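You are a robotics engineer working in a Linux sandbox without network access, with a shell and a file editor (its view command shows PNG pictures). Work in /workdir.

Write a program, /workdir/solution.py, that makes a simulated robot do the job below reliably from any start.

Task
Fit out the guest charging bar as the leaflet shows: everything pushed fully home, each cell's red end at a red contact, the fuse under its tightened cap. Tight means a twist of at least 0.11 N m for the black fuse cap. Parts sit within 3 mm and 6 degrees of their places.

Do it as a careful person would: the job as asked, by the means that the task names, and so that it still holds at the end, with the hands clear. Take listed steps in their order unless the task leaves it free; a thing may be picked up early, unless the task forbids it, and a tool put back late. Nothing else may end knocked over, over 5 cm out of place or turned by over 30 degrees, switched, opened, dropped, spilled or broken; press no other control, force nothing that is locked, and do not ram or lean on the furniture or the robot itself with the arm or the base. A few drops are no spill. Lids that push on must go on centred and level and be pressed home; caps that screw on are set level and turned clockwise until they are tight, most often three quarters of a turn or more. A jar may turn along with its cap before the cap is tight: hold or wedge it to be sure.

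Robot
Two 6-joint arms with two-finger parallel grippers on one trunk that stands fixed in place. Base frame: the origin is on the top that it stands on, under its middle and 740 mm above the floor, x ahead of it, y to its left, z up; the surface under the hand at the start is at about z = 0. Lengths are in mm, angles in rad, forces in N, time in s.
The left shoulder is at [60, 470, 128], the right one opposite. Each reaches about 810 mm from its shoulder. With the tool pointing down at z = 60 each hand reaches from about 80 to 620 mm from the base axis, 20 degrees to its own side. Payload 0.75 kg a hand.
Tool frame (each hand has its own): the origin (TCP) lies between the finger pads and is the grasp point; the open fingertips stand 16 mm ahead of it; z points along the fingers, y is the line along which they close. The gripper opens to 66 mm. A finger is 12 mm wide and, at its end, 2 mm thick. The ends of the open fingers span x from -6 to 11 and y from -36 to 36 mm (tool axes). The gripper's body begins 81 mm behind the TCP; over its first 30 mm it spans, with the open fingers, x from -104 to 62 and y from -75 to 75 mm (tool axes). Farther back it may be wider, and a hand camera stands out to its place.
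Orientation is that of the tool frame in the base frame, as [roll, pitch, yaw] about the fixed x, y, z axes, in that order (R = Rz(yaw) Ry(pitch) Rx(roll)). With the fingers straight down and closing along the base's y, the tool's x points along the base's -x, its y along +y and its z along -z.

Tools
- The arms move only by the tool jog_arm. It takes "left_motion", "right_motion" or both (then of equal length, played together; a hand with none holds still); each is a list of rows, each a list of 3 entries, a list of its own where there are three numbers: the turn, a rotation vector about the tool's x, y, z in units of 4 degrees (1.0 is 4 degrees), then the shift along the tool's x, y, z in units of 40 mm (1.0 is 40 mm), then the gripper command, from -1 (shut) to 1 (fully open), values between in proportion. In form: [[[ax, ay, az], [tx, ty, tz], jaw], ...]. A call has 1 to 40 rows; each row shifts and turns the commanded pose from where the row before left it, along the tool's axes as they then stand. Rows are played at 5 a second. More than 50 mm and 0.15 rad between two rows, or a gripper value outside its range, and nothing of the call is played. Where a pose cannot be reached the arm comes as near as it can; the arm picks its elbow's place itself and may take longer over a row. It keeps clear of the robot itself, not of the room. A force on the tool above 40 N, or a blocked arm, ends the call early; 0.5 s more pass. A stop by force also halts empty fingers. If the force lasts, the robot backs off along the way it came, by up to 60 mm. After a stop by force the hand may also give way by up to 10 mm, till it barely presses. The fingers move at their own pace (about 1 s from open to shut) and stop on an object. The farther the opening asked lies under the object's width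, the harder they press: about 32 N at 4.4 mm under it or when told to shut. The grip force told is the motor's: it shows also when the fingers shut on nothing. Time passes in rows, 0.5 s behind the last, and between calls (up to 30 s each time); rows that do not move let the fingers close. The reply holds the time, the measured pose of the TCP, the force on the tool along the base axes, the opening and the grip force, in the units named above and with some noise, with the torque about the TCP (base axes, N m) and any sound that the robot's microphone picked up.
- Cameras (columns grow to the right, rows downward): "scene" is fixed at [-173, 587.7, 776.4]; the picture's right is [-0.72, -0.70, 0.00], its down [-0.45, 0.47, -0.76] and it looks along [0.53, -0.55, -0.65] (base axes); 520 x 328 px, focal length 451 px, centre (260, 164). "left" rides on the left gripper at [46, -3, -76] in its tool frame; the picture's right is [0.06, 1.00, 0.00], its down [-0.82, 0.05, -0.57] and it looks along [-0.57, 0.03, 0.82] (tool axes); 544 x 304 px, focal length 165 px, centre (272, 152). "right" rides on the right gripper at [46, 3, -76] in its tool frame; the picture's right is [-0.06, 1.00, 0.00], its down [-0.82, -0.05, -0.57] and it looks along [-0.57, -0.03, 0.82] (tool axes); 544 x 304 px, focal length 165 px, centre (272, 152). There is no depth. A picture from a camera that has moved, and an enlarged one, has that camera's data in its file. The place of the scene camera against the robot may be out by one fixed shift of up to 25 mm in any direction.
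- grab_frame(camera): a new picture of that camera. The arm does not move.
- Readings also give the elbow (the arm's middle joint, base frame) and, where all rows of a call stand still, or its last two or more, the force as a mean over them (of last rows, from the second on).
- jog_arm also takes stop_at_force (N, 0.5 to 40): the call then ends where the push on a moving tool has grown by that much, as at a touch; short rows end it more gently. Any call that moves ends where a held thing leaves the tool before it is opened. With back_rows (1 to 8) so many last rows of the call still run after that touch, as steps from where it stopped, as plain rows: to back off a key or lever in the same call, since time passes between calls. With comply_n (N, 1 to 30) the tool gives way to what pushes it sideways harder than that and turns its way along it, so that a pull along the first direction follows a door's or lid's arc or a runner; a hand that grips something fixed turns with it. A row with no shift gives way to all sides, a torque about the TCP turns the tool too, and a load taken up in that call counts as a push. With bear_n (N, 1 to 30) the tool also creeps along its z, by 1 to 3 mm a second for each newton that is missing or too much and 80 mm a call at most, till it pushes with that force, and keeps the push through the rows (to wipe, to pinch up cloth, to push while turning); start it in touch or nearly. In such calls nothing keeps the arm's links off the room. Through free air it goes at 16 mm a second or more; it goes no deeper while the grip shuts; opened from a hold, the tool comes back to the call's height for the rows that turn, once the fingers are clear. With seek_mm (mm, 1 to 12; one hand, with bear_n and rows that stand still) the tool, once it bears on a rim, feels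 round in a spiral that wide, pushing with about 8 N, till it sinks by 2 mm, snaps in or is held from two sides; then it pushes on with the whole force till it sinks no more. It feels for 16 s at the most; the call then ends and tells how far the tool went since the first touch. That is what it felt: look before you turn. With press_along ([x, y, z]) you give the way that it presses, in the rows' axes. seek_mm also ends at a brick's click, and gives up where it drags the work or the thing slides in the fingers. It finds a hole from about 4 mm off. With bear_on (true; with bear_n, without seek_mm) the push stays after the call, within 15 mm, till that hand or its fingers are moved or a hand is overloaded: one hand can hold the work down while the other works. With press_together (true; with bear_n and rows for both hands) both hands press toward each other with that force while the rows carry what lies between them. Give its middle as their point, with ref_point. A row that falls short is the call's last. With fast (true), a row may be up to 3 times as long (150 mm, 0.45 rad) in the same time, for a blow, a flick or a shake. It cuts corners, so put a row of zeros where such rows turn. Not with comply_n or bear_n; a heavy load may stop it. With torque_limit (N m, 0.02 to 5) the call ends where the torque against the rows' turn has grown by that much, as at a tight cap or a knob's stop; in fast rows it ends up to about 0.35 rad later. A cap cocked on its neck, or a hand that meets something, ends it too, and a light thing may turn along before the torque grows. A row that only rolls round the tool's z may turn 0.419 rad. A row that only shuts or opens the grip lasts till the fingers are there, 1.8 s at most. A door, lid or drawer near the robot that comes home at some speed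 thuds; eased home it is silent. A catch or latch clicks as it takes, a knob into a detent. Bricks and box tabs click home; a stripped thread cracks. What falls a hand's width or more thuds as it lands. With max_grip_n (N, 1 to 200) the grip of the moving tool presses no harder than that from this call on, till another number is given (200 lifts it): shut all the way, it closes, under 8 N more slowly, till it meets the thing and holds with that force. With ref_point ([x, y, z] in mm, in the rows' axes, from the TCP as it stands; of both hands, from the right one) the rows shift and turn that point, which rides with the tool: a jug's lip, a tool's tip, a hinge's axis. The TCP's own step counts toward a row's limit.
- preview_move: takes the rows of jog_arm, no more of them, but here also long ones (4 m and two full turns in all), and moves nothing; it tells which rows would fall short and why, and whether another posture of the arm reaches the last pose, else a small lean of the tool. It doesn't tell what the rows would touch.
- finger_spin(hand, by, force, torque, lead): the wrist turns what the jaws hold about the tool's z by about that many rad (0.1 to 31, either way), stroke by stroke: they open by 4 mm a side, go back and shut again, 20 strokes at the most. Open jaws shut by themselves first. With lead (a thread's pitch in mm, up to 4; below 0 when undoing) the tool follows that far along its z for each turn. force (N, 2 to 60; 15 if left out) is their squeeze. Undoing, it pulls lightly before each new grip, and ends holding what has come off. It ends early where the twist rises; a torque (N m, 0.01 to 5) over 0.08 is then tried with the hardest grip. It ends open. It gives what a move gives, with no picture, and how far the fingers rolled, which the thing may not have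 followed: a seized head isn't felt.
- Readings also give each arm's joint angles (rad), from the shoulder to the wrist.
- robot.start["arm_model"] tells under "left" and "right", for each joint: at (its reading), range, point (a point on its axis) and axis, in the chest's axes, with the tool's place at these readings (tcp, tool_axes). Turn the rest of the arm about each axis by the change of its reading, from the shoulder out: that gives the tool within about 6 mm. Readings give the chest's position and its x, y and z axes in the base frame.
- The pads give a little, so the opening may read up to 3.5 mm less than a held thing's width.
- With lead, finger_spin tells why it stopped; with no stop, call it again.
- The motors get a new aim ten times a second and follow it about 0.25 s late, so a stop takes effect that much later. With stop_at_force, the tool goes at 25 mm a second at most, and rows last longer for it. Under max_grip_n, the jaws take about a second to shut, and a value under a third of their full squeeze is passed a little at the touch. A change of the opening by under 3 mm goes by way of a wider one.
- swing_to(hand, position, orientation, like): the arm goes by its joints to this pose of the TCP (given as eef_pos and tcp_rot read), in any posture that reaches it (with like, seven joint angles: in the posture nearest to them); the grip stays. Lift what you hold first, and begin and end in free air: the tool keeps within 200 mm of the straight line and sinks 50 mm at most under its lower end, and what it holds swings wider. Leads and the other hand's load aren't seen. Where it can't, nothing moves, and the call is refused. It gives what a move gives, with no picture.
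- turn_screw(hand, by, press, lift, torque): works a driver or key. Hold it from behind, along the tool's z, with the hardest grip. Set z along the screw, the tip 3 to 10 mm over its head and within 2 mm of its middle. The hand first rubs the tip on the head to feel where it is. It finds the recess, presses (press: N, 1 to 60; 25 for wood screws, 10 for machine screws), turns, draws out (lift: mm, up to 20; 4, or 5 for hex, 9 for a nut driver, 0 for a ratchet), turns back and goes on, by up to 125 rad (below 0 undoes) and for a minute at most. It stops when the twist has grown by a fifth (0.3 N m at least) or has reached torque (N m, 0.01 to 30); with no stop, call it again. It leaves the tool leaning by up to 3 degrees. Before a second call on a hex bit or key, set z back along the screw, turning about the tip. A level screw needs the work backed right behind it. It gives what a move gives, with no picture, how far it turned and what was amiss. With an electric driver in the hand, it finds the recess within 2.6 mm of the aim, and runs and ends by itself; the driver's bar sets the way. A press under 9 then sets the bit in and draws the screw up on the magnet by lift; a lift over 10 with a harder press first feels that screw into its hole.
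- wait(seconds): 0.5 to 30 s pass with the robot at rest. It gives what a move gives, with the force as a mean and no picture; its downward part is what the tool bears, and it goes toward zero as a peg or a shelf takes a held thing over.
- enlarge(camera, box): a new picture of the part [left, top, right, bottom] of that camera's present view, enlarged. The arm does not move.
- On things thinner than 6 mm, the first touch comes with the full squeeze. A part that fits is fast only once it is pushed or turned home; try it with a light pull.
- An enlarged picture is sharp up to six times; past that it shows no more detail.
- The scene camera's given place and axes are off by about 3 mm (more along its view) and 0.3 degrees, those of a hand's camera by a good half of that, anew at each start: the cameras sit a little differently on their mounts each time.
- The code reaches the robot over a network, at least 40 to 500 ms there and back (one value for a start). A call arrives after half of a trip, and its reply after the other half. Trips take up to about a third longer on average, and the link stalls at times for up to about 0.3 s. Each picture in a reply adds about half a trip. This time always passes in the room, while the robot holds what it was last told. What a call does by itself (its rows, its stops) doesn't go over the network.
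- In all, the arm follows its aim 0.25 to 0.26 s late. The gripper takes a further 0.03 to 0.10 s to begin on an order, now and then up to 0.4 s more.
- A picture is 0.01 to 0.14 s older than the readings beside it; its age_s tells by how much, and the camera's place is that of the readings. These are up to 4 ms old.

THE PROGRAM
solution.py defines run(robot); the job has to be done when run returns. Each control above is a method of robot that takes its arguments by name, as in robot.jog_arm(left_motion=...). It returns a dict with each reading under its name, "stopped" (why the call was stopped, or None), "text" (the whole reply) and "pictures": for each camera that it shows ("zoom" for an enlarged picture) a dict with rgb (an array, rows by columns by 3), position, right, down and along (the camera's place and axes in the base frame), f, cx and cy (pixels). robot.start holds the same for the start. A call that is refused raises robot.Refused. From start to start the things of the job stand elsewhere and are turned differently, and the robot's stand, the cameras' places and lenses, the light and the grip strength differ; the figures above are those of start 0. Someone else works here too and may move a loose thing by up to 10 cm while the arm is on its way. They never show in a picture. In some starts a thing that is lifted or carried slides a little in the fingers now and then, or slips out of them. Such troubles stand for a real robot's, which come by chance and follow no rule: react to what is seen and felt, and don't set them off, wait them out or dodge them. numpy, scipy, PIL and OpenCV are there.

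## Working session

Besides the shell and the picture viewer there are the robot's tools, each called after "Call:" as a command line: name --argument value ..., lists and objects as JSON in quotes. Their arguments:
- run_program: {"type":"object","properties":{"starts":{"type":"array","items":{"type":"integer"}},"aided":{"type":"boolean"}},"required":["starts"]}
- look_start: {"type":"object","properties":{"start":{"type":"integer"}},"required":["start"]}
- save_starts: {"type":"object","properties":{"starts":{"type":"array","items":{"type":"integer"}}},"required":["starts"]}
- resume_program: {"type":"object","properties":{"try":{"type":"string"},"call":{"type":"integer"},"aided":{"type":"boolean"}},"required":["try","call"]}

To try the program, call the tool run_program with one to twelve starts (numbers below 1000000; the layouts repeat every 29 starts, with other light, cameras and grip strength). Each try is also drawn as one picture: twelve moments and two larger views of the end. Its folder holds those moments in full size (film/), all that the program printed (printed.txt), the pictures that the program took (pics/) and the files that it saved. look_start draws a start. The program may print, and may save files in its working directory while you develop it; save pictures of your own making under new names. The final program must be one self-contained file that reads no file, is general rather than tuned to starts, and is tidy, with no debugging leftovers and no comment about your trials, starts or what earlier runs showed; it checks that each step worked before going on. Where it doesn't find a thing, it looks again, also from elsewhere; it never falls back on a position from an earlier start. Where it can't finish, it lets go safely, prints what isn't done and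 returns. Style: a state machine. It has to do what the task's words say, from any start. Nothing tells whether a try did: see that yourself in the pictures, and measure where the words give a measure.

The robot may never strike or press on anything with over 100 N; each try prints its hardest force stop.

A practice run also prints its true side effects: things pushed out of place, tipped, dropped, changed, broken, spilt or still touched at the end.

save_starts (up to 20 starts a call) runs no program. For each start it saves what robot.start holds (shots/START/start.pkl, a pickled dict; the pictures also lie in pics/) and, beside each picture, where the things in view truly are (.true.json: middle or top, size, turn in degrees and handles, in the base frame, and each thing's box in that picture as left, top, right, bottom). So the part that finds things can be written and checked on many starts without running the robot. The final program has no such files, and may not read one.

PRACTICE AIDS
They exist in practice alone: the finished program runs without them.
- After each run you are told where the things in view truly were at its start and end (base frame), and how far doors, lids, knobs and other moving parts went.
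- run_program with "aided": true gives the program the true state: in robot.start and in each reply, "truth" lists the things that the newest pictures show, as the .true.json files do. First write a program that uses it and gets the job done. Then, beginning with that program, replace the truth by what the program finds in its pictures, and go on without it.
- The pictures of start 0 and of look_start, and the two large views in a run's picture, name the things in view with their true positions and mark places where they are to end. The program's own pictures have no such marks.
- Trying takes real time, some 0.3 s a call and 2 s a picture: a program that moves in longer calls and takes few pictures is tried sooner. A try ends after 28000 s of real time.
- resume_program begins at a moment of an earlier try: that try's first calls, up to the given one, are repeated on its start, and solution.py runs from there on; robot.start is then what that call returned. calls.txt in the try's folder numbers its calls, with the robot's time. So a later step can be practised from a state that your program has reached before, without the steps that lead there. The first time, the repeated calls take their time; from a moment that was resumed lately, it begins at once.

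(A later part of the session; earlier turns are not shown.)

Call:
run_program --starts '[0,1,2,3,4,6,7,8,9,10,12,13]'

```text
start 0: the program ran to its end; ended at 401 s after 171 calls; force stops 0; side effects: none; picture: runs/020_start0/film.png
truly, at the start (base frame, mm): ceramic fuse middle [378.0, -245.0, 20.0], turned 90.0 degrees; white usb charger middle [295.0, -12.0, 28.0], turned 90.0 degrees; black usb charger middle [266.0, 238.0, 19.0], turned 64.0 degrees; red travel adaptor middle [348.0, 0.0, 29.0], turned 90.0 degrees; silver battery charger middle [348.0, -90.0, 34.0], turned 90.0 degrees; green blanking plug middle [294.0, 88.0, 14.0], turned -89.0 degrees; yellow night light middle [291.0, -134.0, 30.0], turned -39.0 degrees; teal mini fan middle [416.0, 35.0, 55.0], turned 90.0 degrees; blue flat-pin charger middle [293.0, -250.0, 23.0], turned -178.0 degrees; purple cell middle [389.0, -185.0, 35.0], turned -90.0 degrees; purple cell middle [427.0, -185.0, 35.0], turned 90.0 degrees; black fuse cap middle [319.0, -377.0, 13.0], turned -1.0 degrees; orange case lid middle [370.0, 580.0, 9.0], turned -90.0 degrees; power bank leaflet middle [574.0, 580.0, 133.0], turned -90.0 degrees; yellow disc middle [370.0, -470.0, 13.0], turned -70.0 degrees; small parts block middle [280.0, 345.0, 10.0], turned -90.0 degrees
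truly, at the end (base frame, mm): white usb charger middle [295.0, -12.0, 28.0], turned 90.0 degrees; black usb charger middle [266.0, 238.0, 19.0], turned 64.0 degrees; red travel adaptor middle [348.0, 0.0, 29.0], turned 90.0 degrees; silver battery charger middle [347.0, -90.0, 34.0], turned 90.0 degrees; green blanking plug middle [359.0, 97.0, 39.0], turned 94.0 degrees; yellow night light middle [291.0, -134.0, 30.0], turned -39.0 degrees; teal mini fan middle [416.0, 35.0, 55.0], turned 90.0 degrees; blue flat-pin charger middle [293.0, -250.0, 23.0], turned -178.0 degrees; purple cell middle [389.0, -185.0, 35.0], turned -90.0 degrees; purple cell middle [427.0, -185.0, 35.0], turned 90.0 degrees; black fuse cap middle [230.0, -272.0, 53.0], turned 166.0 degrees; small parts block middle [280.0, 345.0, 10.0], turned -90.0 degrees; blue disc middle [240.0, -470.0, 16.0], turned -70.0 degrees; orange case lid middle [370.0, 580.0, 9.0], turned -90.0 degrees; yellow disc middle [370.0, -470.0, 13.0], turned -70.0 degrees; winder foot middle [250.0, -640.0, 58.0], turned -90.0 degrees
green blanking plug, set_down: there is no clear way
green blanking plug, set_down: there is no clear way
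green blanking plug, set_down: there is no clear way
green blanking plug, set_down: there is no clear way
green blanking plug, set_down: there is no clear way
green blanking plug, set_down: there is no clear way
green blanking plug, set_down: there is no clear way
green blanking plug, set_down: there is no clear way
green blanking plug, set_down: there is no clear way
green blanking plug, set_down: there is no clear way
green blanking plug, set_down: there is no clear way
Not done: green blanking plug, silver battery charger, purple cell, purple cell, red travel adaptor, black USB charger, white USB charger, blue flat-pin charger, teal mini fan, yellow night light

start 1: the program ran to its end; ended at 820 s after 451 calls; force stops 0; side effects: none; picture: runs/020_start1/film.png
truly, at the start (base frame, mm): white usb charger middle [314.0, 283.0, 13.0], turned 179.0 degrees; black usb charger middle [295.0, 153.0, 28.0], turned -90.0 degrees; red travel adaptor middle [348.0, 50.0, 29.0], turned 90.0 degrees; silver battery charger middle [348.0, -40.0, 34.0], turned 90.0 degrees; green blanking plug middle [428.0, -289.0, 19.0], turned -39.0 degrees; yellow night light middle [416.0, 165.0, 45.0], turned 90.0 degrees; teal mini fan middle [416.0, 85.0, 55.0], turned 90.0 degrees; blue flat-pin charger middle [416.0, 5.0, 31.0], turned 90.0 degrees; purple cell middle [389.0, -135.0, 35.0], turned -90.0 degrees; purple cell middle [429.0, -152.0, 35.0], turned -90.0 degrees; black fuse cap middle [489.0, -297.0, 13.0], turned 14.0 degrees; plug block middle [378.0, 10.0, 18.0], turned -90.0 degrees; charging bar leaflet middle [578.0, -19.0, 133.0], turned -89.0 degrees; yellow disc middle [370.0, -420.0, 13.0], turned -70.0 degrees; thumb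 screw middle [268.0, 363.0, 19.0], turned 90.0 degrees; thumb screw middle [312.0, 363.0, 19.0], turned 90.0 degrees
truly, at the end (base frame, mm): white usb charger middle [230.0, 194.0, 51.0], turned 90.0 degrees; black usb charger middle [230.0, 106.0, 51.0], turned 90.0 degrees; red travel adaptor middle [230.0, 18.0, 45.0], turned 90.0 degrees; silver battery charger middle [230.0, -70.0, 50.0], turned 90.0 degrees; green blanking plug middle [230.0, -158.0, 40.0], turned 90.0 degrees; yellow night light middle [230.0, 194.0, 101.0], turned 89.0 degrees; teal mini fan middle [230.0, 108.0, 111.0], turned 90.0 degrees; blue flat-pin charger middle [230.0, 18.0, 75.0], turned 90.0 degrees; purple cell middle [243.0, -70.0, 73.0], turned 90.0 degrees; purple cell middle [217.0, -70.0, 73.0], turned 90.0 degrees; black fuse cap middle [230.0, -222.0, 53.0], turned 31.0 degrees; circuit board middle [266.0, 409.0, 24.0], turned -90.0 degrees; yellow fuse middle [316.0, 409.0, 23.0], turned -90.0 degrees; blue disc middle [240.0, -420.0, 16.0], turned -70.0 degrees; thumb screw middle [268.0, 363.0, 19.0], turned 90.0 degrees; small parts block middle [280.0, 395.0, 10.0], turned -90.0 degrees
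The bar is fitted out.

start 2: the program ran to its end; ended at 268 s after 129 calls; force stops 0; side effects: none; picture: runs/020_start2/film.png
truly, at the start (base frame, mm): ceramic fuse middle [378.0, -245.0, 20.0], turned 90.0 degrees; white usb charger middle [348.0, 150.0, 35.0], turned 90.0 degrees; black usb charger middle [403.0, 236.0, 13.0], turned -15.0 degrees; red travel adaptor middle [302.0, 14.0, 28.0], turned -123.0 degrees; silver battery charger middle [333.0, -309.0, 23.0], turned -87.0 degrees; green blanking plug middle [451.0, -334.0, 19.0], turned -118.0 degrees; yellow night light middle [465.0, 192.0, 30.0], turned -53.0 degrees; teal mini fan middle [416.0, 35.0, 55.0], turned 90.0 degrees; blue flat-pin charger middle [297.0, 83.0, 25.0], turned -90.0 degrees; purple cell middle [395.0, -226.0, 33.0], turned -76.0 degrees; purple cell middle [460.0, -185.0, 7.0], turned 89.0 degrees; black fuse cap middle [387.0, -333.0, 13.0], turned 165.0 degrees; plug block middle [378.0, -40.0, 18.0], turned -90.0 degrees; charging bar leaflet middle [566.0, -57.0, 133.0], turned -91.0 degrees; thumb screw middle [312.0, 313.0, 19.0], turned 90.0 degrees; thumb screw middle [268.0, 313.0, 19.0], turned 90.0 degrees
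truly, at the end (base frame, mm): ceramic fuse middle [231.0, -272.0, 45.0], turned -12.0 degrees; white usb charger middle [348.0, 150.0, 35.0], turned 90.0 degrees; black usb charger middle [403.0, 236.0, 13.0], turned -15.0 degrees; red travel adaptor middle [302.0, 14.0, 28.0], turned -122.0 degrees; silver battery charger middle [333.0, -309.0, 23.0], turned -87.0 degrees; green blanking plug middle [451.0, -334.0, 19.0], turned -118.0 degrees; yellow night light middle [465.0, 192.0, 30.0], turned -53.0 degrees; teal mini fan middle [416.0, 35.0, 55.0], turned 90.0 degrees; blue flat-pin charger middle [297.0, 83.0, 25.0], turned -90.0 degrees; purple cell middle [395.0, -226.0, 33.0], turned -76.0 degrees; purple cell middle [460.0, -185.0, 7.0], turned 89.0 degrees; black fuse cap middle [387.0, -333.0, 13.0], turned 165.0 degrees; blue disc middle [240.0, -470.0, 16.0], turned -70.0 degrees; circuit board middle [266.0, 359.0, 24.0], turned -90.0 degrees; yellow fuse middle [316.0, 359.0, 23.0], turned -90.0 degrees; small parts block middle [280.0, 345.0, 10.0], turned -90.0 degrees
fuse cap, plan: no grip reaches it
fuse cap, grip: the fingers met something
fuse cap, plan: no grip reaches it
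fuse cap, approach: it is no longer there
fuse cap, plan: no grip reaches it
fuse cap, plan: no grip reaches it
fuse cap, plan: no grip reaches it
fuse cap, plan: no grip reaches it
fuse cap, plan: no grip reaches it
fuse cap, plan: no grip reaches it
Not done: fuse cap, green blanking plug, silver battery charger, purple cell, purple cell, red travel adaptor, black USB charger, white USB charger, blue flat-pin charger, teal mini fan, yellow night light

start 3: the program ran to its end; ended at 814 s after 445 calls; force stops 0; side effects: none; picture: runs/020_start3/film.png
truly, at the start (base frame, mm): ceramic fuse middle [393.0, -164.0, 20.0], turned 90.0 degrees; white usb charger middle [442.0, 312.0, 13.0], turned -77.0 degrees; black usb charger middle [299.0, 189.0, 20.0], turned -92.0 degrees; red travel adaptor middle [362.0, 81.0, 29.0], turned 90.0 degrees; silver battery charger middle [362.0, -9.0, 34.0], turned 90.0 degrees; green blanking plug middle [155.0, -149.0, 19.0], turned -49.0 degrees; yellow night light middle [352.0, 311.0, 30.0], turned 107.0 degrees; teal mini fan middle [430.0, 116.0, 55.0], turned 90.0 degrees; blue flat-pin charger middle [291.0, 251.0, 23.0], turned -86.0 degrees; purple cell middle [404.0, -104.0, 35.0], turned -90.0 degrees; purple cell middle [442.0, -104.0, 35.0], turned 90.0 degrees; black fuse cap middle [347.0, -267.0, 13.0], turned -6.0 degrees; plug block middle [392.0, 41.0, 18.0], turned -90.0 degrees; thumb screw middle [312.0, 413.0, 19.0], turned 90.0 degrees; charging bar leaflet middle [578.0, 11.0, 133.0], turned -91.0 degrees; thumb screw middle [268.0, 413.0, 19.0], turned 90.0 degrees
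truly, at the end (base frame, mm): ceramic fuse middle [231.0, -172.0, 45.0], turned 60.0 degrees; white usb charger middle [230.0, 244.0, 51.0], turned -90.0 degrees; black usb charger middle [230.0, 156.0, 51.0], turned 90.0 degrees; red travel adaptor middle [230.0, 68.0, 45.0], turned -90.0 degrees; silver battery charger middle [230.0, -20.0, 50.0], turned 90.0 degrees; green blanking plug middle [230.0, -108.0, 40.0], turned 90.0 degrees; yellow night light middle [230.0, 244.0, 101.0], turned 89.0 degrees; teal mini fan middle [230.0, 158.0, 111.0], turned 89.0 degrees; blue flat-pin charger middle [230.0, 68.0, 75.0], turned 90.0 degrees; purple cell middle [218.0, -20.0, 73.0], turned 90.0 degrees; purple cell middle [242.0, -20.0, 73.0], turned 90.0 degrees; black fuse cap middle [230.0, -172.0, 53.0], turned -110.0 degrees; circuit board middle [266.0, 459.0, 24.0], turned -90.0 degrees; thumb screw middle [268.0, 413.0, 19.0], turned 90.0 degrees; yellow fuse middle [316.0, 459.0, 23.0], turned -90.0 degrees; winder foot middle [250.0, -540.0, 58.0], turned -90.0 degrees
The bar is fitted out.

start 4: the program ran to its end; ended at 715 s after 345 calls; force stops 0; side effects: none; picture: runs/020_start4/film.png
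truly, at the start (base frame, mm): ceramic fuse middle [378.0, -245.0, 20.0], turned 90.0 degrees; white usb charger middle [332.0, 225.0, 13.0], turned -17.0 degrees; black usb charger middle [348.0, 75.0, 35.0], turned 90.0 degrees; red travel adaptor middle [348.0, 0.0, 29.0], turned 90.0 degrees; silver battery charger middle [348.0, -90.0, 34.0], turned 90.0 degrees; green blanking plug middle [426.0, -348.0, 19.0], turned -29.0 degrees; yellow night light middle [426.0, 196.0, 30.0], turned 31.0 degrees; teal mini fan middle [416.0, 35.0, 55.0], turned 90.0 degrees; blue flat-pin charger middle [297.0, 173.0, 29.0], turned 30.0 degrees; purple cell middle [389.0, -185.0, 35.0], turned -90.0 degrees; purple cell middle [427.0, -185.0, 35.0], turned 90.0 degrees; black fuse cap middle [313.0, -373.0, 13.0], turned 123.0 degrees; plug block middle [378.0, -40.0, 18.0], turned -90.0 degrees; charging bar leaflet middle [579.0, -60.0, 133.0], turned -90.0 degrees; yellow disc middle [370.0, -470.0, 13.0], turned -70.0 degrees; thumb screw middle [312.0, 313.0, 19.0], turned 90.0 degrees
truly, at the end (base frame, mm): ceramic fuse middle [231.0, -272.0, 45.0], turned -144.0 degrees; white usb charger middle [332.0, 225.0, 13.0], turned -17.0 degrees; black usb charger middle [348.0, 75.0, 35.0], turned 90.0 degrees; red travel adaptor middle [230.0, -32.0, 45.0], turned -90.0 degrees; silver battery charger middle [230.0, -120.0, 50.0], turned 90.0 degrees; green blanking plug middle [230.0, -208.0, 40.0], turned 90.0 degrees; yellow night light middle [426.0, 196.0, 30.0], turned 31.0 degrees; teal mini fan middle [416.0, 35.0, 55.0], turned 90.0 degrees; blue flat-pin charger middle [297.0, 173.0, 28.0], turned 30.0 degrees; purple cell middle [242.0, -120.0, 73.0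], turned 90.0 degrees; purple cell middle [217.0, -120.0, 73.0], turned 90.0 degrees; black fuse cap middle [230.0, -272.0, 53.0], turned -19.0 degrees; blue disc middle [240.0, -470.0, 16.0], turned -70.0 degrees; circuit board middle [266.0, 359.0, 24.0], turned -90.0 degrees; battery case middle [245.0, 580.0, 11.0], turned -90.0 degrees; yellow fuse middle [316.0, 359.0, 23.0], turned -90.0 degrees
fuse cap, approach: it is no longer there
fuse cap, search: it was not where it had been
black USB charger, plan: no grip reaches it
black USB charger, plan: no grip reaches it
black USB charger, plan: no grip reaches it
black USB charger, plan: no grip reaches it
black USB charger, plan: no grip reaches it
black USB charger, plan: no grip reaches it
black USB charger, plan: no grip reaches it
black USB charger, plan: no grip reaches it
black USB charger, plan: no grip reaches it
black USB charger, plan: no grip reaches it
Not done: black USB charger, white USB charger, blue flat-pin charger, teal mini fan, yellow night light

start 6: the program ran to its end; ended at 841 s after 482 calls; force stops 0; side effects: none; picture: runs/020_start6/film.png
truly, at the start (base frame, mm): ceramic fuse middle [428.0, -195.0, 20.0], turned 90.0 degrees; white usb charger middle [384.0, 283.0, 13.0], turned -81.0 degrees; black usb charger middle [347.0, 28.0, 31.0], turned -111.0 degrees; red travel adaptor middle [458.0, 282.0, 18.0], turned -7.0 degrees; silver battery charger middle [398.0, -40.0, 34.0], turned 90.0 degrees; yellow night light middle [341.0, 103.0, 30.0], turned -8.0 degrees; teal mini fan middle [466.0, 85.0, 55.0], turned 90.0 degrees; blue flat-pin charger middle [347.0, -123.0, 25.0], turned -90.0 degrees; purple cell middle [439.0, -135.0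, 35.0], turned -90.0 degrees; purple cell middle [478.0, -173.0, 33.0], turned -90.0 degrees; black fuse cap middle [388.0, -321.0, 13.0], turned 74.0 degrees; plug block middle [428.0, 10.0, 18.0], turned -90.0 degrees; thumb screw middle [318.0, 363.0, 19.0], turned 90.0 degrees; thumb screw middle [362.0, 363.0, 19.0], turned 90.0 degrees; charging bar leaflet middle [616.0, -4.0, 133.0], turned -92.0 degrees; circuit board middle [316.0, 409.0, 24.0], turned -90.0 degrees
truly, at the end (base frame, mm): ceramic fuse middle [280.0, -222.0, 45.0], turned 75.0 degrees; white usb charger middle [280.0, 194.0, 51.0], turned 90.0 degrees; black usb charger middle [280.0, 106.0, 51.0], turned -90.0 degrees; red travel adaptor middle [280.0, 18.0, 45.0], turned -90.0 degrees; silver battery charger middle [280.0, -70.0, 50.0], turned 90.0 degrees; green blanking plug middle [280.0, -158.0, 41.0], turned 90.0 degrees; yellow night light middle [280.0, 194.0, 101.0], turned 90.0 degrees; teal mini fan middle [280.0, 107.0, 111.0], turned 89.0 degrees; blue flat-pin charger middle [280.0, 18.0, 75.0], turned 89.0 degrees; purple cell middle [267.0, -70.0, 73.0], turned 90.0 degrees; purple cell middle [292.0, -70.0, 74.0], turned 90.0 degrees; black fuse cap middle [280.0, -222.0, 53.0], turned -48.0 degrees; circuit board middle [316.0, 409.0, 24.0], turned -90.0 degrees; blue disc middle [290.0, -420.0, 16.0], turned -70.0 degrees; thumb screw middle [318.0, 363.0, 19.0], turned 90.0 degrees; yellow fuse middle [366.0, 409.0, 23.0], turned -90.0 degrees
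fuse cap, approach: it is no longer there
fuse cap, search: it was not where it had been
The bar is fitted out.

start 7: the program ran to its end; ended at 903 s after 529 calls; force stops 0; side effects: none; picture: runs/020_start7/film.png
truly, at the start (base frame, mm): white usb charger middle [398.0, 100.0, 35.0], turned 90.0 degrees; black usb charger middle [344.0, -210.0, 25.0], turned 90.0 degrees; red travel adaptor middle [350.0, -55.0, 25.0], turned -90.0 degrees; silver battery charger middle [379.0, -406.0, 29.0], turned -168.0 degrees; green blanking plug middle [468.0, -377.0, 19.0], turned 109.0 degrees; yellow night light middle [344.0, -143.0, 11.0], turned 171.0 degrees; teal mini fan middle [466.0, -15.0, 55.0], turned 90.0 degrees; blue flat-pin charger middle [466.0, -95.0, 31.0], turned 90.0 degrees; purple cell middle [458.0, -276.0, 31.0], turned -98.0 degrees; purple cell middle [478.0, -235.0, 35.0], turned 90.0 degrees; black fuse cap middle [570.0, -384.0, 13.0], turned 17.0 degrees; plug block middle [428.0, -90.0, 18.0], turned -90.0 degrees; thumb screw middle [318.0, 263.0, 19.0], turned 90.0 degrees; thumb screw middle [362.0, 263.0, 19.0], turned 90.0 degrees; blue disc middle [290.0, -520.0, 16.0], turned -70.0 degrees; yellow disc middle [420.0, -520.0, 13.0], turned -70.0 degrees
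truly, at the end (base frame, mm): white usb charger middle [280.0, 94.0, 51.0], turned 90.0 degrees; black usb charger middle [280.0, 6.0, 51.0], turned 90.0 degrees; red travel adaptor middle [280.0, -82.0, 45.0], turned 90.0 degrees; silver battery charger middle [280.0, -170.0, 50.0], turned 90.0 degrees; green blanking plug middle [280.0, -258.0, 40.0], turned 90.0 degrees; yellow night light middle [344.0, -143.0, 11.0], turned 171.0 degrees; teal mini fan middle [280.0, 5.0, 111.0], turned 90.0 degrees; blue flat-pin charger middle [280.0, -82.0, 75.0], turned 90.0 degrees; purple cell middle [292.0, -170.0, 74.0], turned 91.0 degrees; purple cell middle [267.0, -171.0, 74.0], turned 90.0 degrees; black fuse cap middle [280.0, -322.0, 53.0], turned 167.0 degrees; battery case middle [295.0, 530.0, 11.0], turned -90.0 degrees; blue disc middle [290.0, -520.0, 16.0], turned -70.0 degrees; circuit board middle [316.0, 309.0, 24.0], turned -90.0 degrees; orange case lid middle [420.0, 530.0, 9.0], turned -90.0 degrees; yellow disc middle [420.0, -520.0, 13.0], turned -70.0 degrees
green blanking plug, check: it is not home
purple cell, check: it is not home
yellow night light, plan: no grip reaches it
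yellow night light, plan: no grip reaches it
yellow night light, plan: no grip reaches it
yellow night light, plan: no grip reaches it
yellow night light, plan: no grip reaches it
yellow night light, plan: no grip reaches it
yellow night light, plan: no grip reaches it
yellow night light, plan: no grip reaches it
yellow night light, plan: no grip reaches it
yellow night light, plan: no grip reaches it
Not done: yellow night light

start 8: the program did not end by itself; ended at 24554 s after 16548 calls; force stops 0; side effects: none; picture: runs/020_start8/film.png
truly, at the start (base frame, mm): ceramic fuse middle [378.0, -295.0, 20.0], turned 90.0 degrees; white usb charger middle [348.0, 100.0, 35.0], turned 90.0 degrees; black usb charger middle [297.0, 194.0, 13.0], turned -2.0 degrees; red travel adaptor middle [348.0, -50.0, 29.0], turned 90.0 degrees; silver battery charger middle [348.0, -140.0, 34.0], turned 90.0 degrees; green blanking plug middle [294.0, -289.0, 21.0], turned 160.0 degrees; yellow night light middle [290.0, 40.0, 30.0], turned 34.0 degrees; teal mini fan middle [416.0, -15.0, 55.0], turned 90.0 degrees; blue flat-pin charger middle [416.0, -95.0, 31.0], turned 90.0 degrees; purple cell middle [390.0, -235.0, 35.0], turned -90.0 degrees; purple cell middle [428.0, -235.0, 35.0], turned 90.0 degrees; black fuse cap middle [438.0, -408.0, 13.0], turned 35.0 degrees; plug block middle [378.0, -90.0, 18.0], turned -90.0 degrees; thumb screw middle [312.0, 263.0, 19.0], turned 90.0 degrees; thumb screw middle [268.0, 263.0, 19.0], turned 90.0 degrees; charging bar leaflet middle [574.0, -141.0, 133.0], turned -88.0 degrees
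truly, at the end (base frame, mm): ceramic fuse middle [230.0, -322.0, 45.0], turned 34.0 degrees; white usb charger middle [348.0, 100.0, 35.0], turned 90.0 degrees; black usb charger middle [117.0, 140.0, 13.0], turned 90.0 degrees; red travel adaptor middle [230.0, -82.0, 45.0], turned -90.0 degrees; silver battery charger middle [230.0, -170.0, 50.0], turned 90.0 degrees; green blanking plug middle [230.0, -258.0, 40.0], turned -90.0 degrees; yellow night light middle [290.0, 40.0, 30.0], turned 34.0 degrees; teal mini fan middle [415.0, -15.0, 55.0], turned 90.0 degrees; blue flat-pin charger middle [415.0, -95.0, 31.0], turned 90.0 degrees; purple cell middle [217.0, -170.0, 73.0], turned 90.0 degrees; purple cell middle [242.0, -170.0, 73.0], turned 90.0 degrees; black fuse cap middle [230.0, -322.0, 53.0], turned 70.0 degrees; thumb screw middle [268.0, 263.0, 19.0], turned 90.0 degrees; circuit board middle [266.0, 309.0, 24.0], turned -90.0 degrees; small parts block middle [280.0, 295.0, 10.0], turned -90.0 degrees; thumb screw middle [312.0, 263.0, 19.0], turned 90.0 degrees
black USB charger, approach: there is no clear way
black USB charger, approach: there is no clear way
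black USB charger, approach: there is no clear way
black USB charger, approach: there is no clear way

start 9: the program ran to its end; ended at 966 s after 486 calls; force stops 0; side effects: none; picture: runs/020_start9/film.png
truly, at the start (base frame, mm): ceramic fuse middle [378.0, -245.0, 20.0], turned 90.0 degrees; white usb charger middle [330.0, 232.0, 13.0], turned 101.0 degrees; black usb charger middle [465.0, 221.0, 13.0], turned -110.0 degrees; red travel adaptor middle [348.0, 0.0, 29.0], turned 90.0 degrees; silver battery charger middle [348.0, -90.0, 34.0], turned 90.0 degrees; green blanking plug middle [382.0, -344.0, 19.0], turned 19.0 degrees; yellow night light middle [296.0, -8.0, 26.0], turned -92.0 degrees; teal mini fan middle [416.0, 35.0, 55.0], turned 90.0 degrees; blue flat-pin charger middle [468.0, -49.0, 20.0], turned 179.0 degrees; purple cell middle [390.0, -185.0, 35.0], turned -90.0 degrees; purple cell middle [428.0, -185.0, 35.0], turned 90.0 degrees; black fuse cap middle [464.0, -396.0, 13.0], turned 8.0 degrees; plug block middle [378.0, -40.0, 18.0], turned -90.0 degrees; yellow disc middle [370.0, -470.0, 13.0], turned -70.0 degrees; charging bar leaflet middle [581.0, -74.0, 133.0], turned -90.0 degrees; orange bearing ring middle [375.0, -565.0, 6.0], turned 90.0 degrees
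truly, at the end (base frame, mm): ceramic fuse middle [231.0, -272.0, 45.0], turned 8.0 degrees; white usb charger middle [330.0, 232.0, 13.0], turned 101.0 degrees; black usb charger middle [120.0, 223.0, 13.0], turned -85.0 degrees; red travel adaptor middle [230.0, -32.0, 45.0], turned -90.0 degrees; silver battery charger middle [230.0, -120.0, 50.0], turned 90.0 degrees; green blanking plug middle [230.0, -208.0, 40.0], turned -90.0 degrees; yellow night light middle [296.0, -8.0, 26.0], turned -92.0 degrees; teal mini fan middle [416.0, 35.0, 55.0], turned 90.0 degrees; blue flat-pin charger middle [468.0, -49.0, 20.0], turned 179.0 degrees; purple cell middle [242.0, -121.0, 74.0], turned 90.0 degrees; purple cell middle [217.0, -121.0, 74.0], turned 90.0 degrees; black fuse cap middle [230.0, -272.0, 53.0], turned -82.0 degrees; circuit board middle [266.0, 359.0, 24.0], turned -90.0 degrees; yellow fuse middle [316.0, 359.0, 23.0], turned -90.0 degrees; thumb screw middle [268.0, 313.0, 19.0], turned 90.0 degrees; small parts block middle [280.0, 345.0, 10.0], turned -90.0 degrees
green blanking plug, insert: it does not go in
black USB charger, insert: it does not go in
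black USB charger, set_down: there is no clear way
black USB charger, set_down: there is no clear way
black USB charger, set_down: there is no clear way
black USB charger, set_down: there is no clear way
black USB charger, set_down: there is no clear way
black USB charger, set_down: there is no clear way
black USB charger, set_down: there is no clear way
black USB charger, set_down: there is no clear way
black USB charger, set_down: there is no clear way
black USB charger, set_down: there is no clear way
Not done: black USB charger, white USB charger, blue flat-pin charger, teal mini fan, yellow night light

start 10: the program ran to its end; ended at 819 s after 447 calls; force stops 1, the hardest at 40 N; side effects: none; picture: runs/020_start10/film.png
truly, at the start (base frame, mm): ceramic fuse middle [428.0, -245.0, 20.0], turned 90.0 degrees; white usb charger middle [356.0, 228.0, 13.0], turned -110.0 degrees; black usb charger middle [349.0, 117.0, 34.0], turned 27.0 degrees; red travel adaptor middle [398.0, 0.0, 29.0], turned 90.0 degrees; silver battery charger middle [398.0, -90.0, 34.0], turned 90.0 degrees; green blanking plug middle [228.0, -360.0, 19.0], turned -123.0 degrees; yellow night light middle [428.0, 245.0, 30.0], turned -135.0 degrees; teal mini fan middle [466.0, 35.0, 55.0], turned 90.0 degrees; blue flat-pin charger middle [508.0, 200.0, 23.0], turned -88.0 degrees; purple cell middle [440.0, -185.0, 35.0], turned -90.0 degrees; purple cell middle [478.0, -185.0, 35.0], turned 90.0 degrees; black fuse cap middle [540.0, -308.0, 13.0], turned 177.0 degrees; plug block middle [428.0, -40.0, 18.0], turned -90.0 degrees; thumb screw middle [362.0, 313.0, 19.0], turned 90.0 degrees; charging bar leaflet middle [617.0, -48.0, 133.0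], turned -88.0 degrees; thumb screw middle [318.0, 313.0, 19.0], turned 90.0 degrees
truly, at the end (base frame, mm): ceramic fuse middle [280.0, -272.0, 45.0], turned 75.0 degrees; white usb charger middle [280.0, 144.0, 51.0], turned 90.0 degrees; black usb charger middle [280.0, 56.0, 51.0], turned -90.0 degrees; red travel adaptor middle [280.0, -32.0, 45.0], turned 90.0 degrees; silver battery charger middle [280.0, -120.0, 50.0], turned 90.0 degrees; green blanking plug middle [280.0, -208.0, 40.0], turned -90.0 degrees; yellow night light middle [280.0, 144.0, 101.0], turned 90.0 degrees; teal mini fan middle [280.0, 58.0, 111.0], turned 88.0 degrees; blue flat-pin charger middle [280.0, -32.0, 75.0], turned -90.0 degrees; purple cell middle [267.0, -120.0, 73.0], turned 90.0 degrees; purple cell middle [292.0, -120.0, 73.0], turned 90.0 degrees; black fuse cap middle [280.0, -272.0, 53.0], turned -142.0 degrees; blue disc middle [290.0, -470.0, 16.0], turned -70.0 degrees; battery case middle [295.0, 580.0, 11.0], turned -90.0 degrees; circuit board middle [316.0, 359.0, 24.0], turned -90.0 degrees; yellow fuse middle [366.0, 359.0, 23.0], turned -90.0 degrees
The bar is fitted out.

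start 12: the program ran to its end; ended at 991 s after 463 calls; force stops 3, the hardest at 44 N; side effects: none; picture: runs/020_start12/film.png
truly, at the start (base frame, mm): ceramic fuse middle [378.0, -245.0, 20.0], turned 90.0 degrees; white usb charger middle [386.0, 235.0, 13.0], turned -95.0 degrees; black usb charger middle [198.0, 229.0, 13.0], turned -162.0 degrees; red travel adaptor middle [348.0, 0.0, 29.0], turned 90.0 degrees; silver battery charger middle [348.0, -90.0, 34.0], turned 90.0 degrees; green blanking plug middle [294.0, -181.0, 14.0], turned -87.0 degrees; yellow night light middle [291.0, 175.0, 30.0], turned 19.0 degrees; teal mini fan middle [416.0, 35.0, 55.0], turned 90.0 degrees; blue flat-pin charger middle [292.0, 9.0, 23.0], turned 84.0 degrees; purple cell middle [389.0, -185.0, 35.0], turned -90.0 degrees; purple cell middle [427.0, -185.0, 35.0], turned 90.0 degrees; black fuse cap middle [397.0, -301.0, 13.0], turned 173.0 degrees; plug block middle [378.0, -40.0, 18.0], turned -90.0 degrees; charging bar leaflet middle [567.0, -57.0, 133.0], turned -92.0 degrees; thumb screw middle [312.0, 313.0, 19.0], turned 90.0 degrees; thumb screw middle [268.0, 313.0, 19.0], turned 90.0 degrees
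truly, at the end (base frame, mm): ceramic fuse middle [230.0, -272.0, 45.0], turned 55.0 degrees; white usb charger middle [386.0, 235.0, 13.0], turned -95.0 degrees; black usb charger middle [230.0, 56.0, 51.0], turned -90.0 degrees; red travel adaptor middle [230.0, -32.0, 45.0], turned 90.0 degrees; silver battery charger middle [230.0, -120.0, 50.0], turned 90.0 degrees; green blanking plug middle [230.0, -208.0, 40.0], turned 90.0 degrees; yellow night light middle [291.0, 175.0, 30.0], turned 19.0 degrees; teal mini fan middle [416.0, 35.0, 55.0], turned 90.0 degrees; blue flat-pin charger middle [292.0, 9.0, 23.0], turned 84.0 degrees; purple cell middle [217.0, -120.0, 73.0], turned 90.0 degrees; purple cell middle [242.0, -120.0, 73.0], turned 90.0 degrees; black fuse cap middle [230.0, -272.0, 53.0], turned -63.0 degrees; blue disc middle [240.0, -470.0, 16.0], turned -70.0 degrees; circuit board middle [266.0, 359.0, 24.0], turned -90.0 degrees; yellow fuse middle [316.0, 359.0, 23.0], turned -90.0 degrees; small parts block middle [280.0, 345.0, 10.0], turned -90.0 degrees
white USB charger, grip: the fingers did not close on it as planned
white USB charger, grip: the fingers did not close on it as planned
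white USB charger, grip: the fingers met something
white USB charger, grip: the fingers did not close on it as planned
white USB charger, grip: the fingers met something
white USB charger, grip: the fingers did not close on it as planned
white USB charger, grip: the fingers met something
white USB charger, grip: the fingers met something
white USB charger, grip: the fingers did not close on it as planned
white USB charger, approach: it is no longer there
Not done: white USB charger, blue flat-pin charger, teal mini fan, yellow night light

start 13: the program ran to its end; ended at 905 s after 360 calls; force stops 0; side effects: none; picture: runs/020_start13/film.png
truly, at the start (base frame, mm): ceramic fuse middle [428.0, -295.0, 20.0], turned 89.0 degrees; white usb charger middle [574.0, 153.0, 13.0], turned -48.0 degrees; black usb charger middle [346.0, -13.0, 27.0], turned 90.0 degrees; red travel adaptor middle [402.0, 175.0, 24.0], turned 98.0 degrees; silver battery charger middle [399.0, -140.0, 34.0], turned 89.0 degrees; green blanking plug middle [572.0, -395.0, 19.0], turned 108.0 degrees; yellow night light middle [469.0, 64.0, 45.0], turned 89.0 degrees; teal mini fan middle [469.0, -16.0, 55.0], turned 89.0 degrees; blue flat-pin charger middle [488.0, -361.0, 14.0], turned 166.0 degrees; purple cell middle [440.0, -235.0, 35.0], turned -91.0 degrees; purple cell middle [478.0, -236.0, 35.0], turned 89.0 degrees; thumb screw middle [362.0, 263.0, 19.0], turned 90.0 degrees; thumb screw middle [318.0, 263.0, 19.0], turned 90.0 degrees; plug block middle [430.0, -90.0, 18.0], turned -91.0 degrees; yellow fuse middle [366.0, 309.0, 23.0], turned -90.0 degrees; small parts block middle [330.0, 295.0, 10.0], turned -90.0 degrees
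truly, at the end (base frame, mm): ceramic fuse middle [281.0, -322.0, 45.0], turned -111.0 degrees; white usb charger middle [574.0, 153.0, 13.0], turned -48.0 degrees; black usb charger middle [346.0, -13.0, 27.0], turned 90.0 degrees; red travel adaptor middle [402.0, 175.0, 24.0], turned 98.0 degrees; silver battery charger middle [399.0, -140.0, 34.0], turned 89.0 degrees; green blanking plug middle [669.0, -365.0, 15.0], turned 142.0 degrees; yellow night light middle [469.0, 64.0, 45.0], turned 89.0 degrees; teal mini fan middle [468.0, -16.0, 55.0], turned 89.0 degrees; blue flat-pin charger middle [488.0, -361.0, 14.0], turned 166.0 degrees; purple cell middle [439.0, -236.0, 35.0], turned -91.0 degrees; purple cell middle [477.0, -236.0, 35.0], turned 89.0 degrees; black fuse cap middle [280.0, -322.0, 53.0], turned 120.0 degrees; blue disc middle [290.0, -520.0, 16.0], turned -70.0 degrees; battery case middle [295.0, 530.0, 11.0], turned -90.0 degrees; circuit board middle [316.0, 309.0, 24.0], turned -90.0 degrees; orange case lid middle [420.0, 530.0, 9.0], turned -90.0 degrees
green blanking plug, grip: the fingers did not close on it as planned
green blanking plug, grip: the fingers did not close on it as planned
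green blanking plug, search: it was not where it had been
green blanking plug, choose: it is not to be seen
green blanking plug, choose: it is not to be seen
green blanking plug, choose: it is not to be seen
green blanking plug, choose: it is not to be seen
green blanking plug, search: it was not where it had been
green blanking plug, choose: it is not to be seen
green blanking plug, choose: it is not to be seen
Not done: green blanking plug, silver battery charger, purple cell, purple cell, red travel adaptor, black USB charger, white USB charger, blue flat-pin charger, teal mini fan, yellow night light
```

```bash
cd /workdir; ls; ls runs | tail -20; wc -l dev/src/*
```

```text
dev
mont.py
pics
runs
shots
solution.py
start0
tab.py
tab.txt
016_start8
016_start9
017_start0
017_start25
017_start3
017_start5
018_start25
019_start25
020_start0
020_start1
020_start10
020_start12
020_start13
020_start2
020_start3
020_start4
020_start6
020_start7
020_start8
020_start9
   105 dev/src/10_geom.py
    55 dev/src/12_dev.py
   138 dev/src/20_shape.py
   121 dev/src/25_things.py
   236 dev/src/30_vision.py
    81 dev/src/32_search.py
   200 dev/src/40_arm.py
    77 dev/src/50_calib.py
   209 dev/src/60_scene.py
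   179 dev/src/65_find.py
   196 dev/src/70_plan.py
   187 dev/src/75_rig.py
   400 dev/src/80_job.py
  2184 total
```

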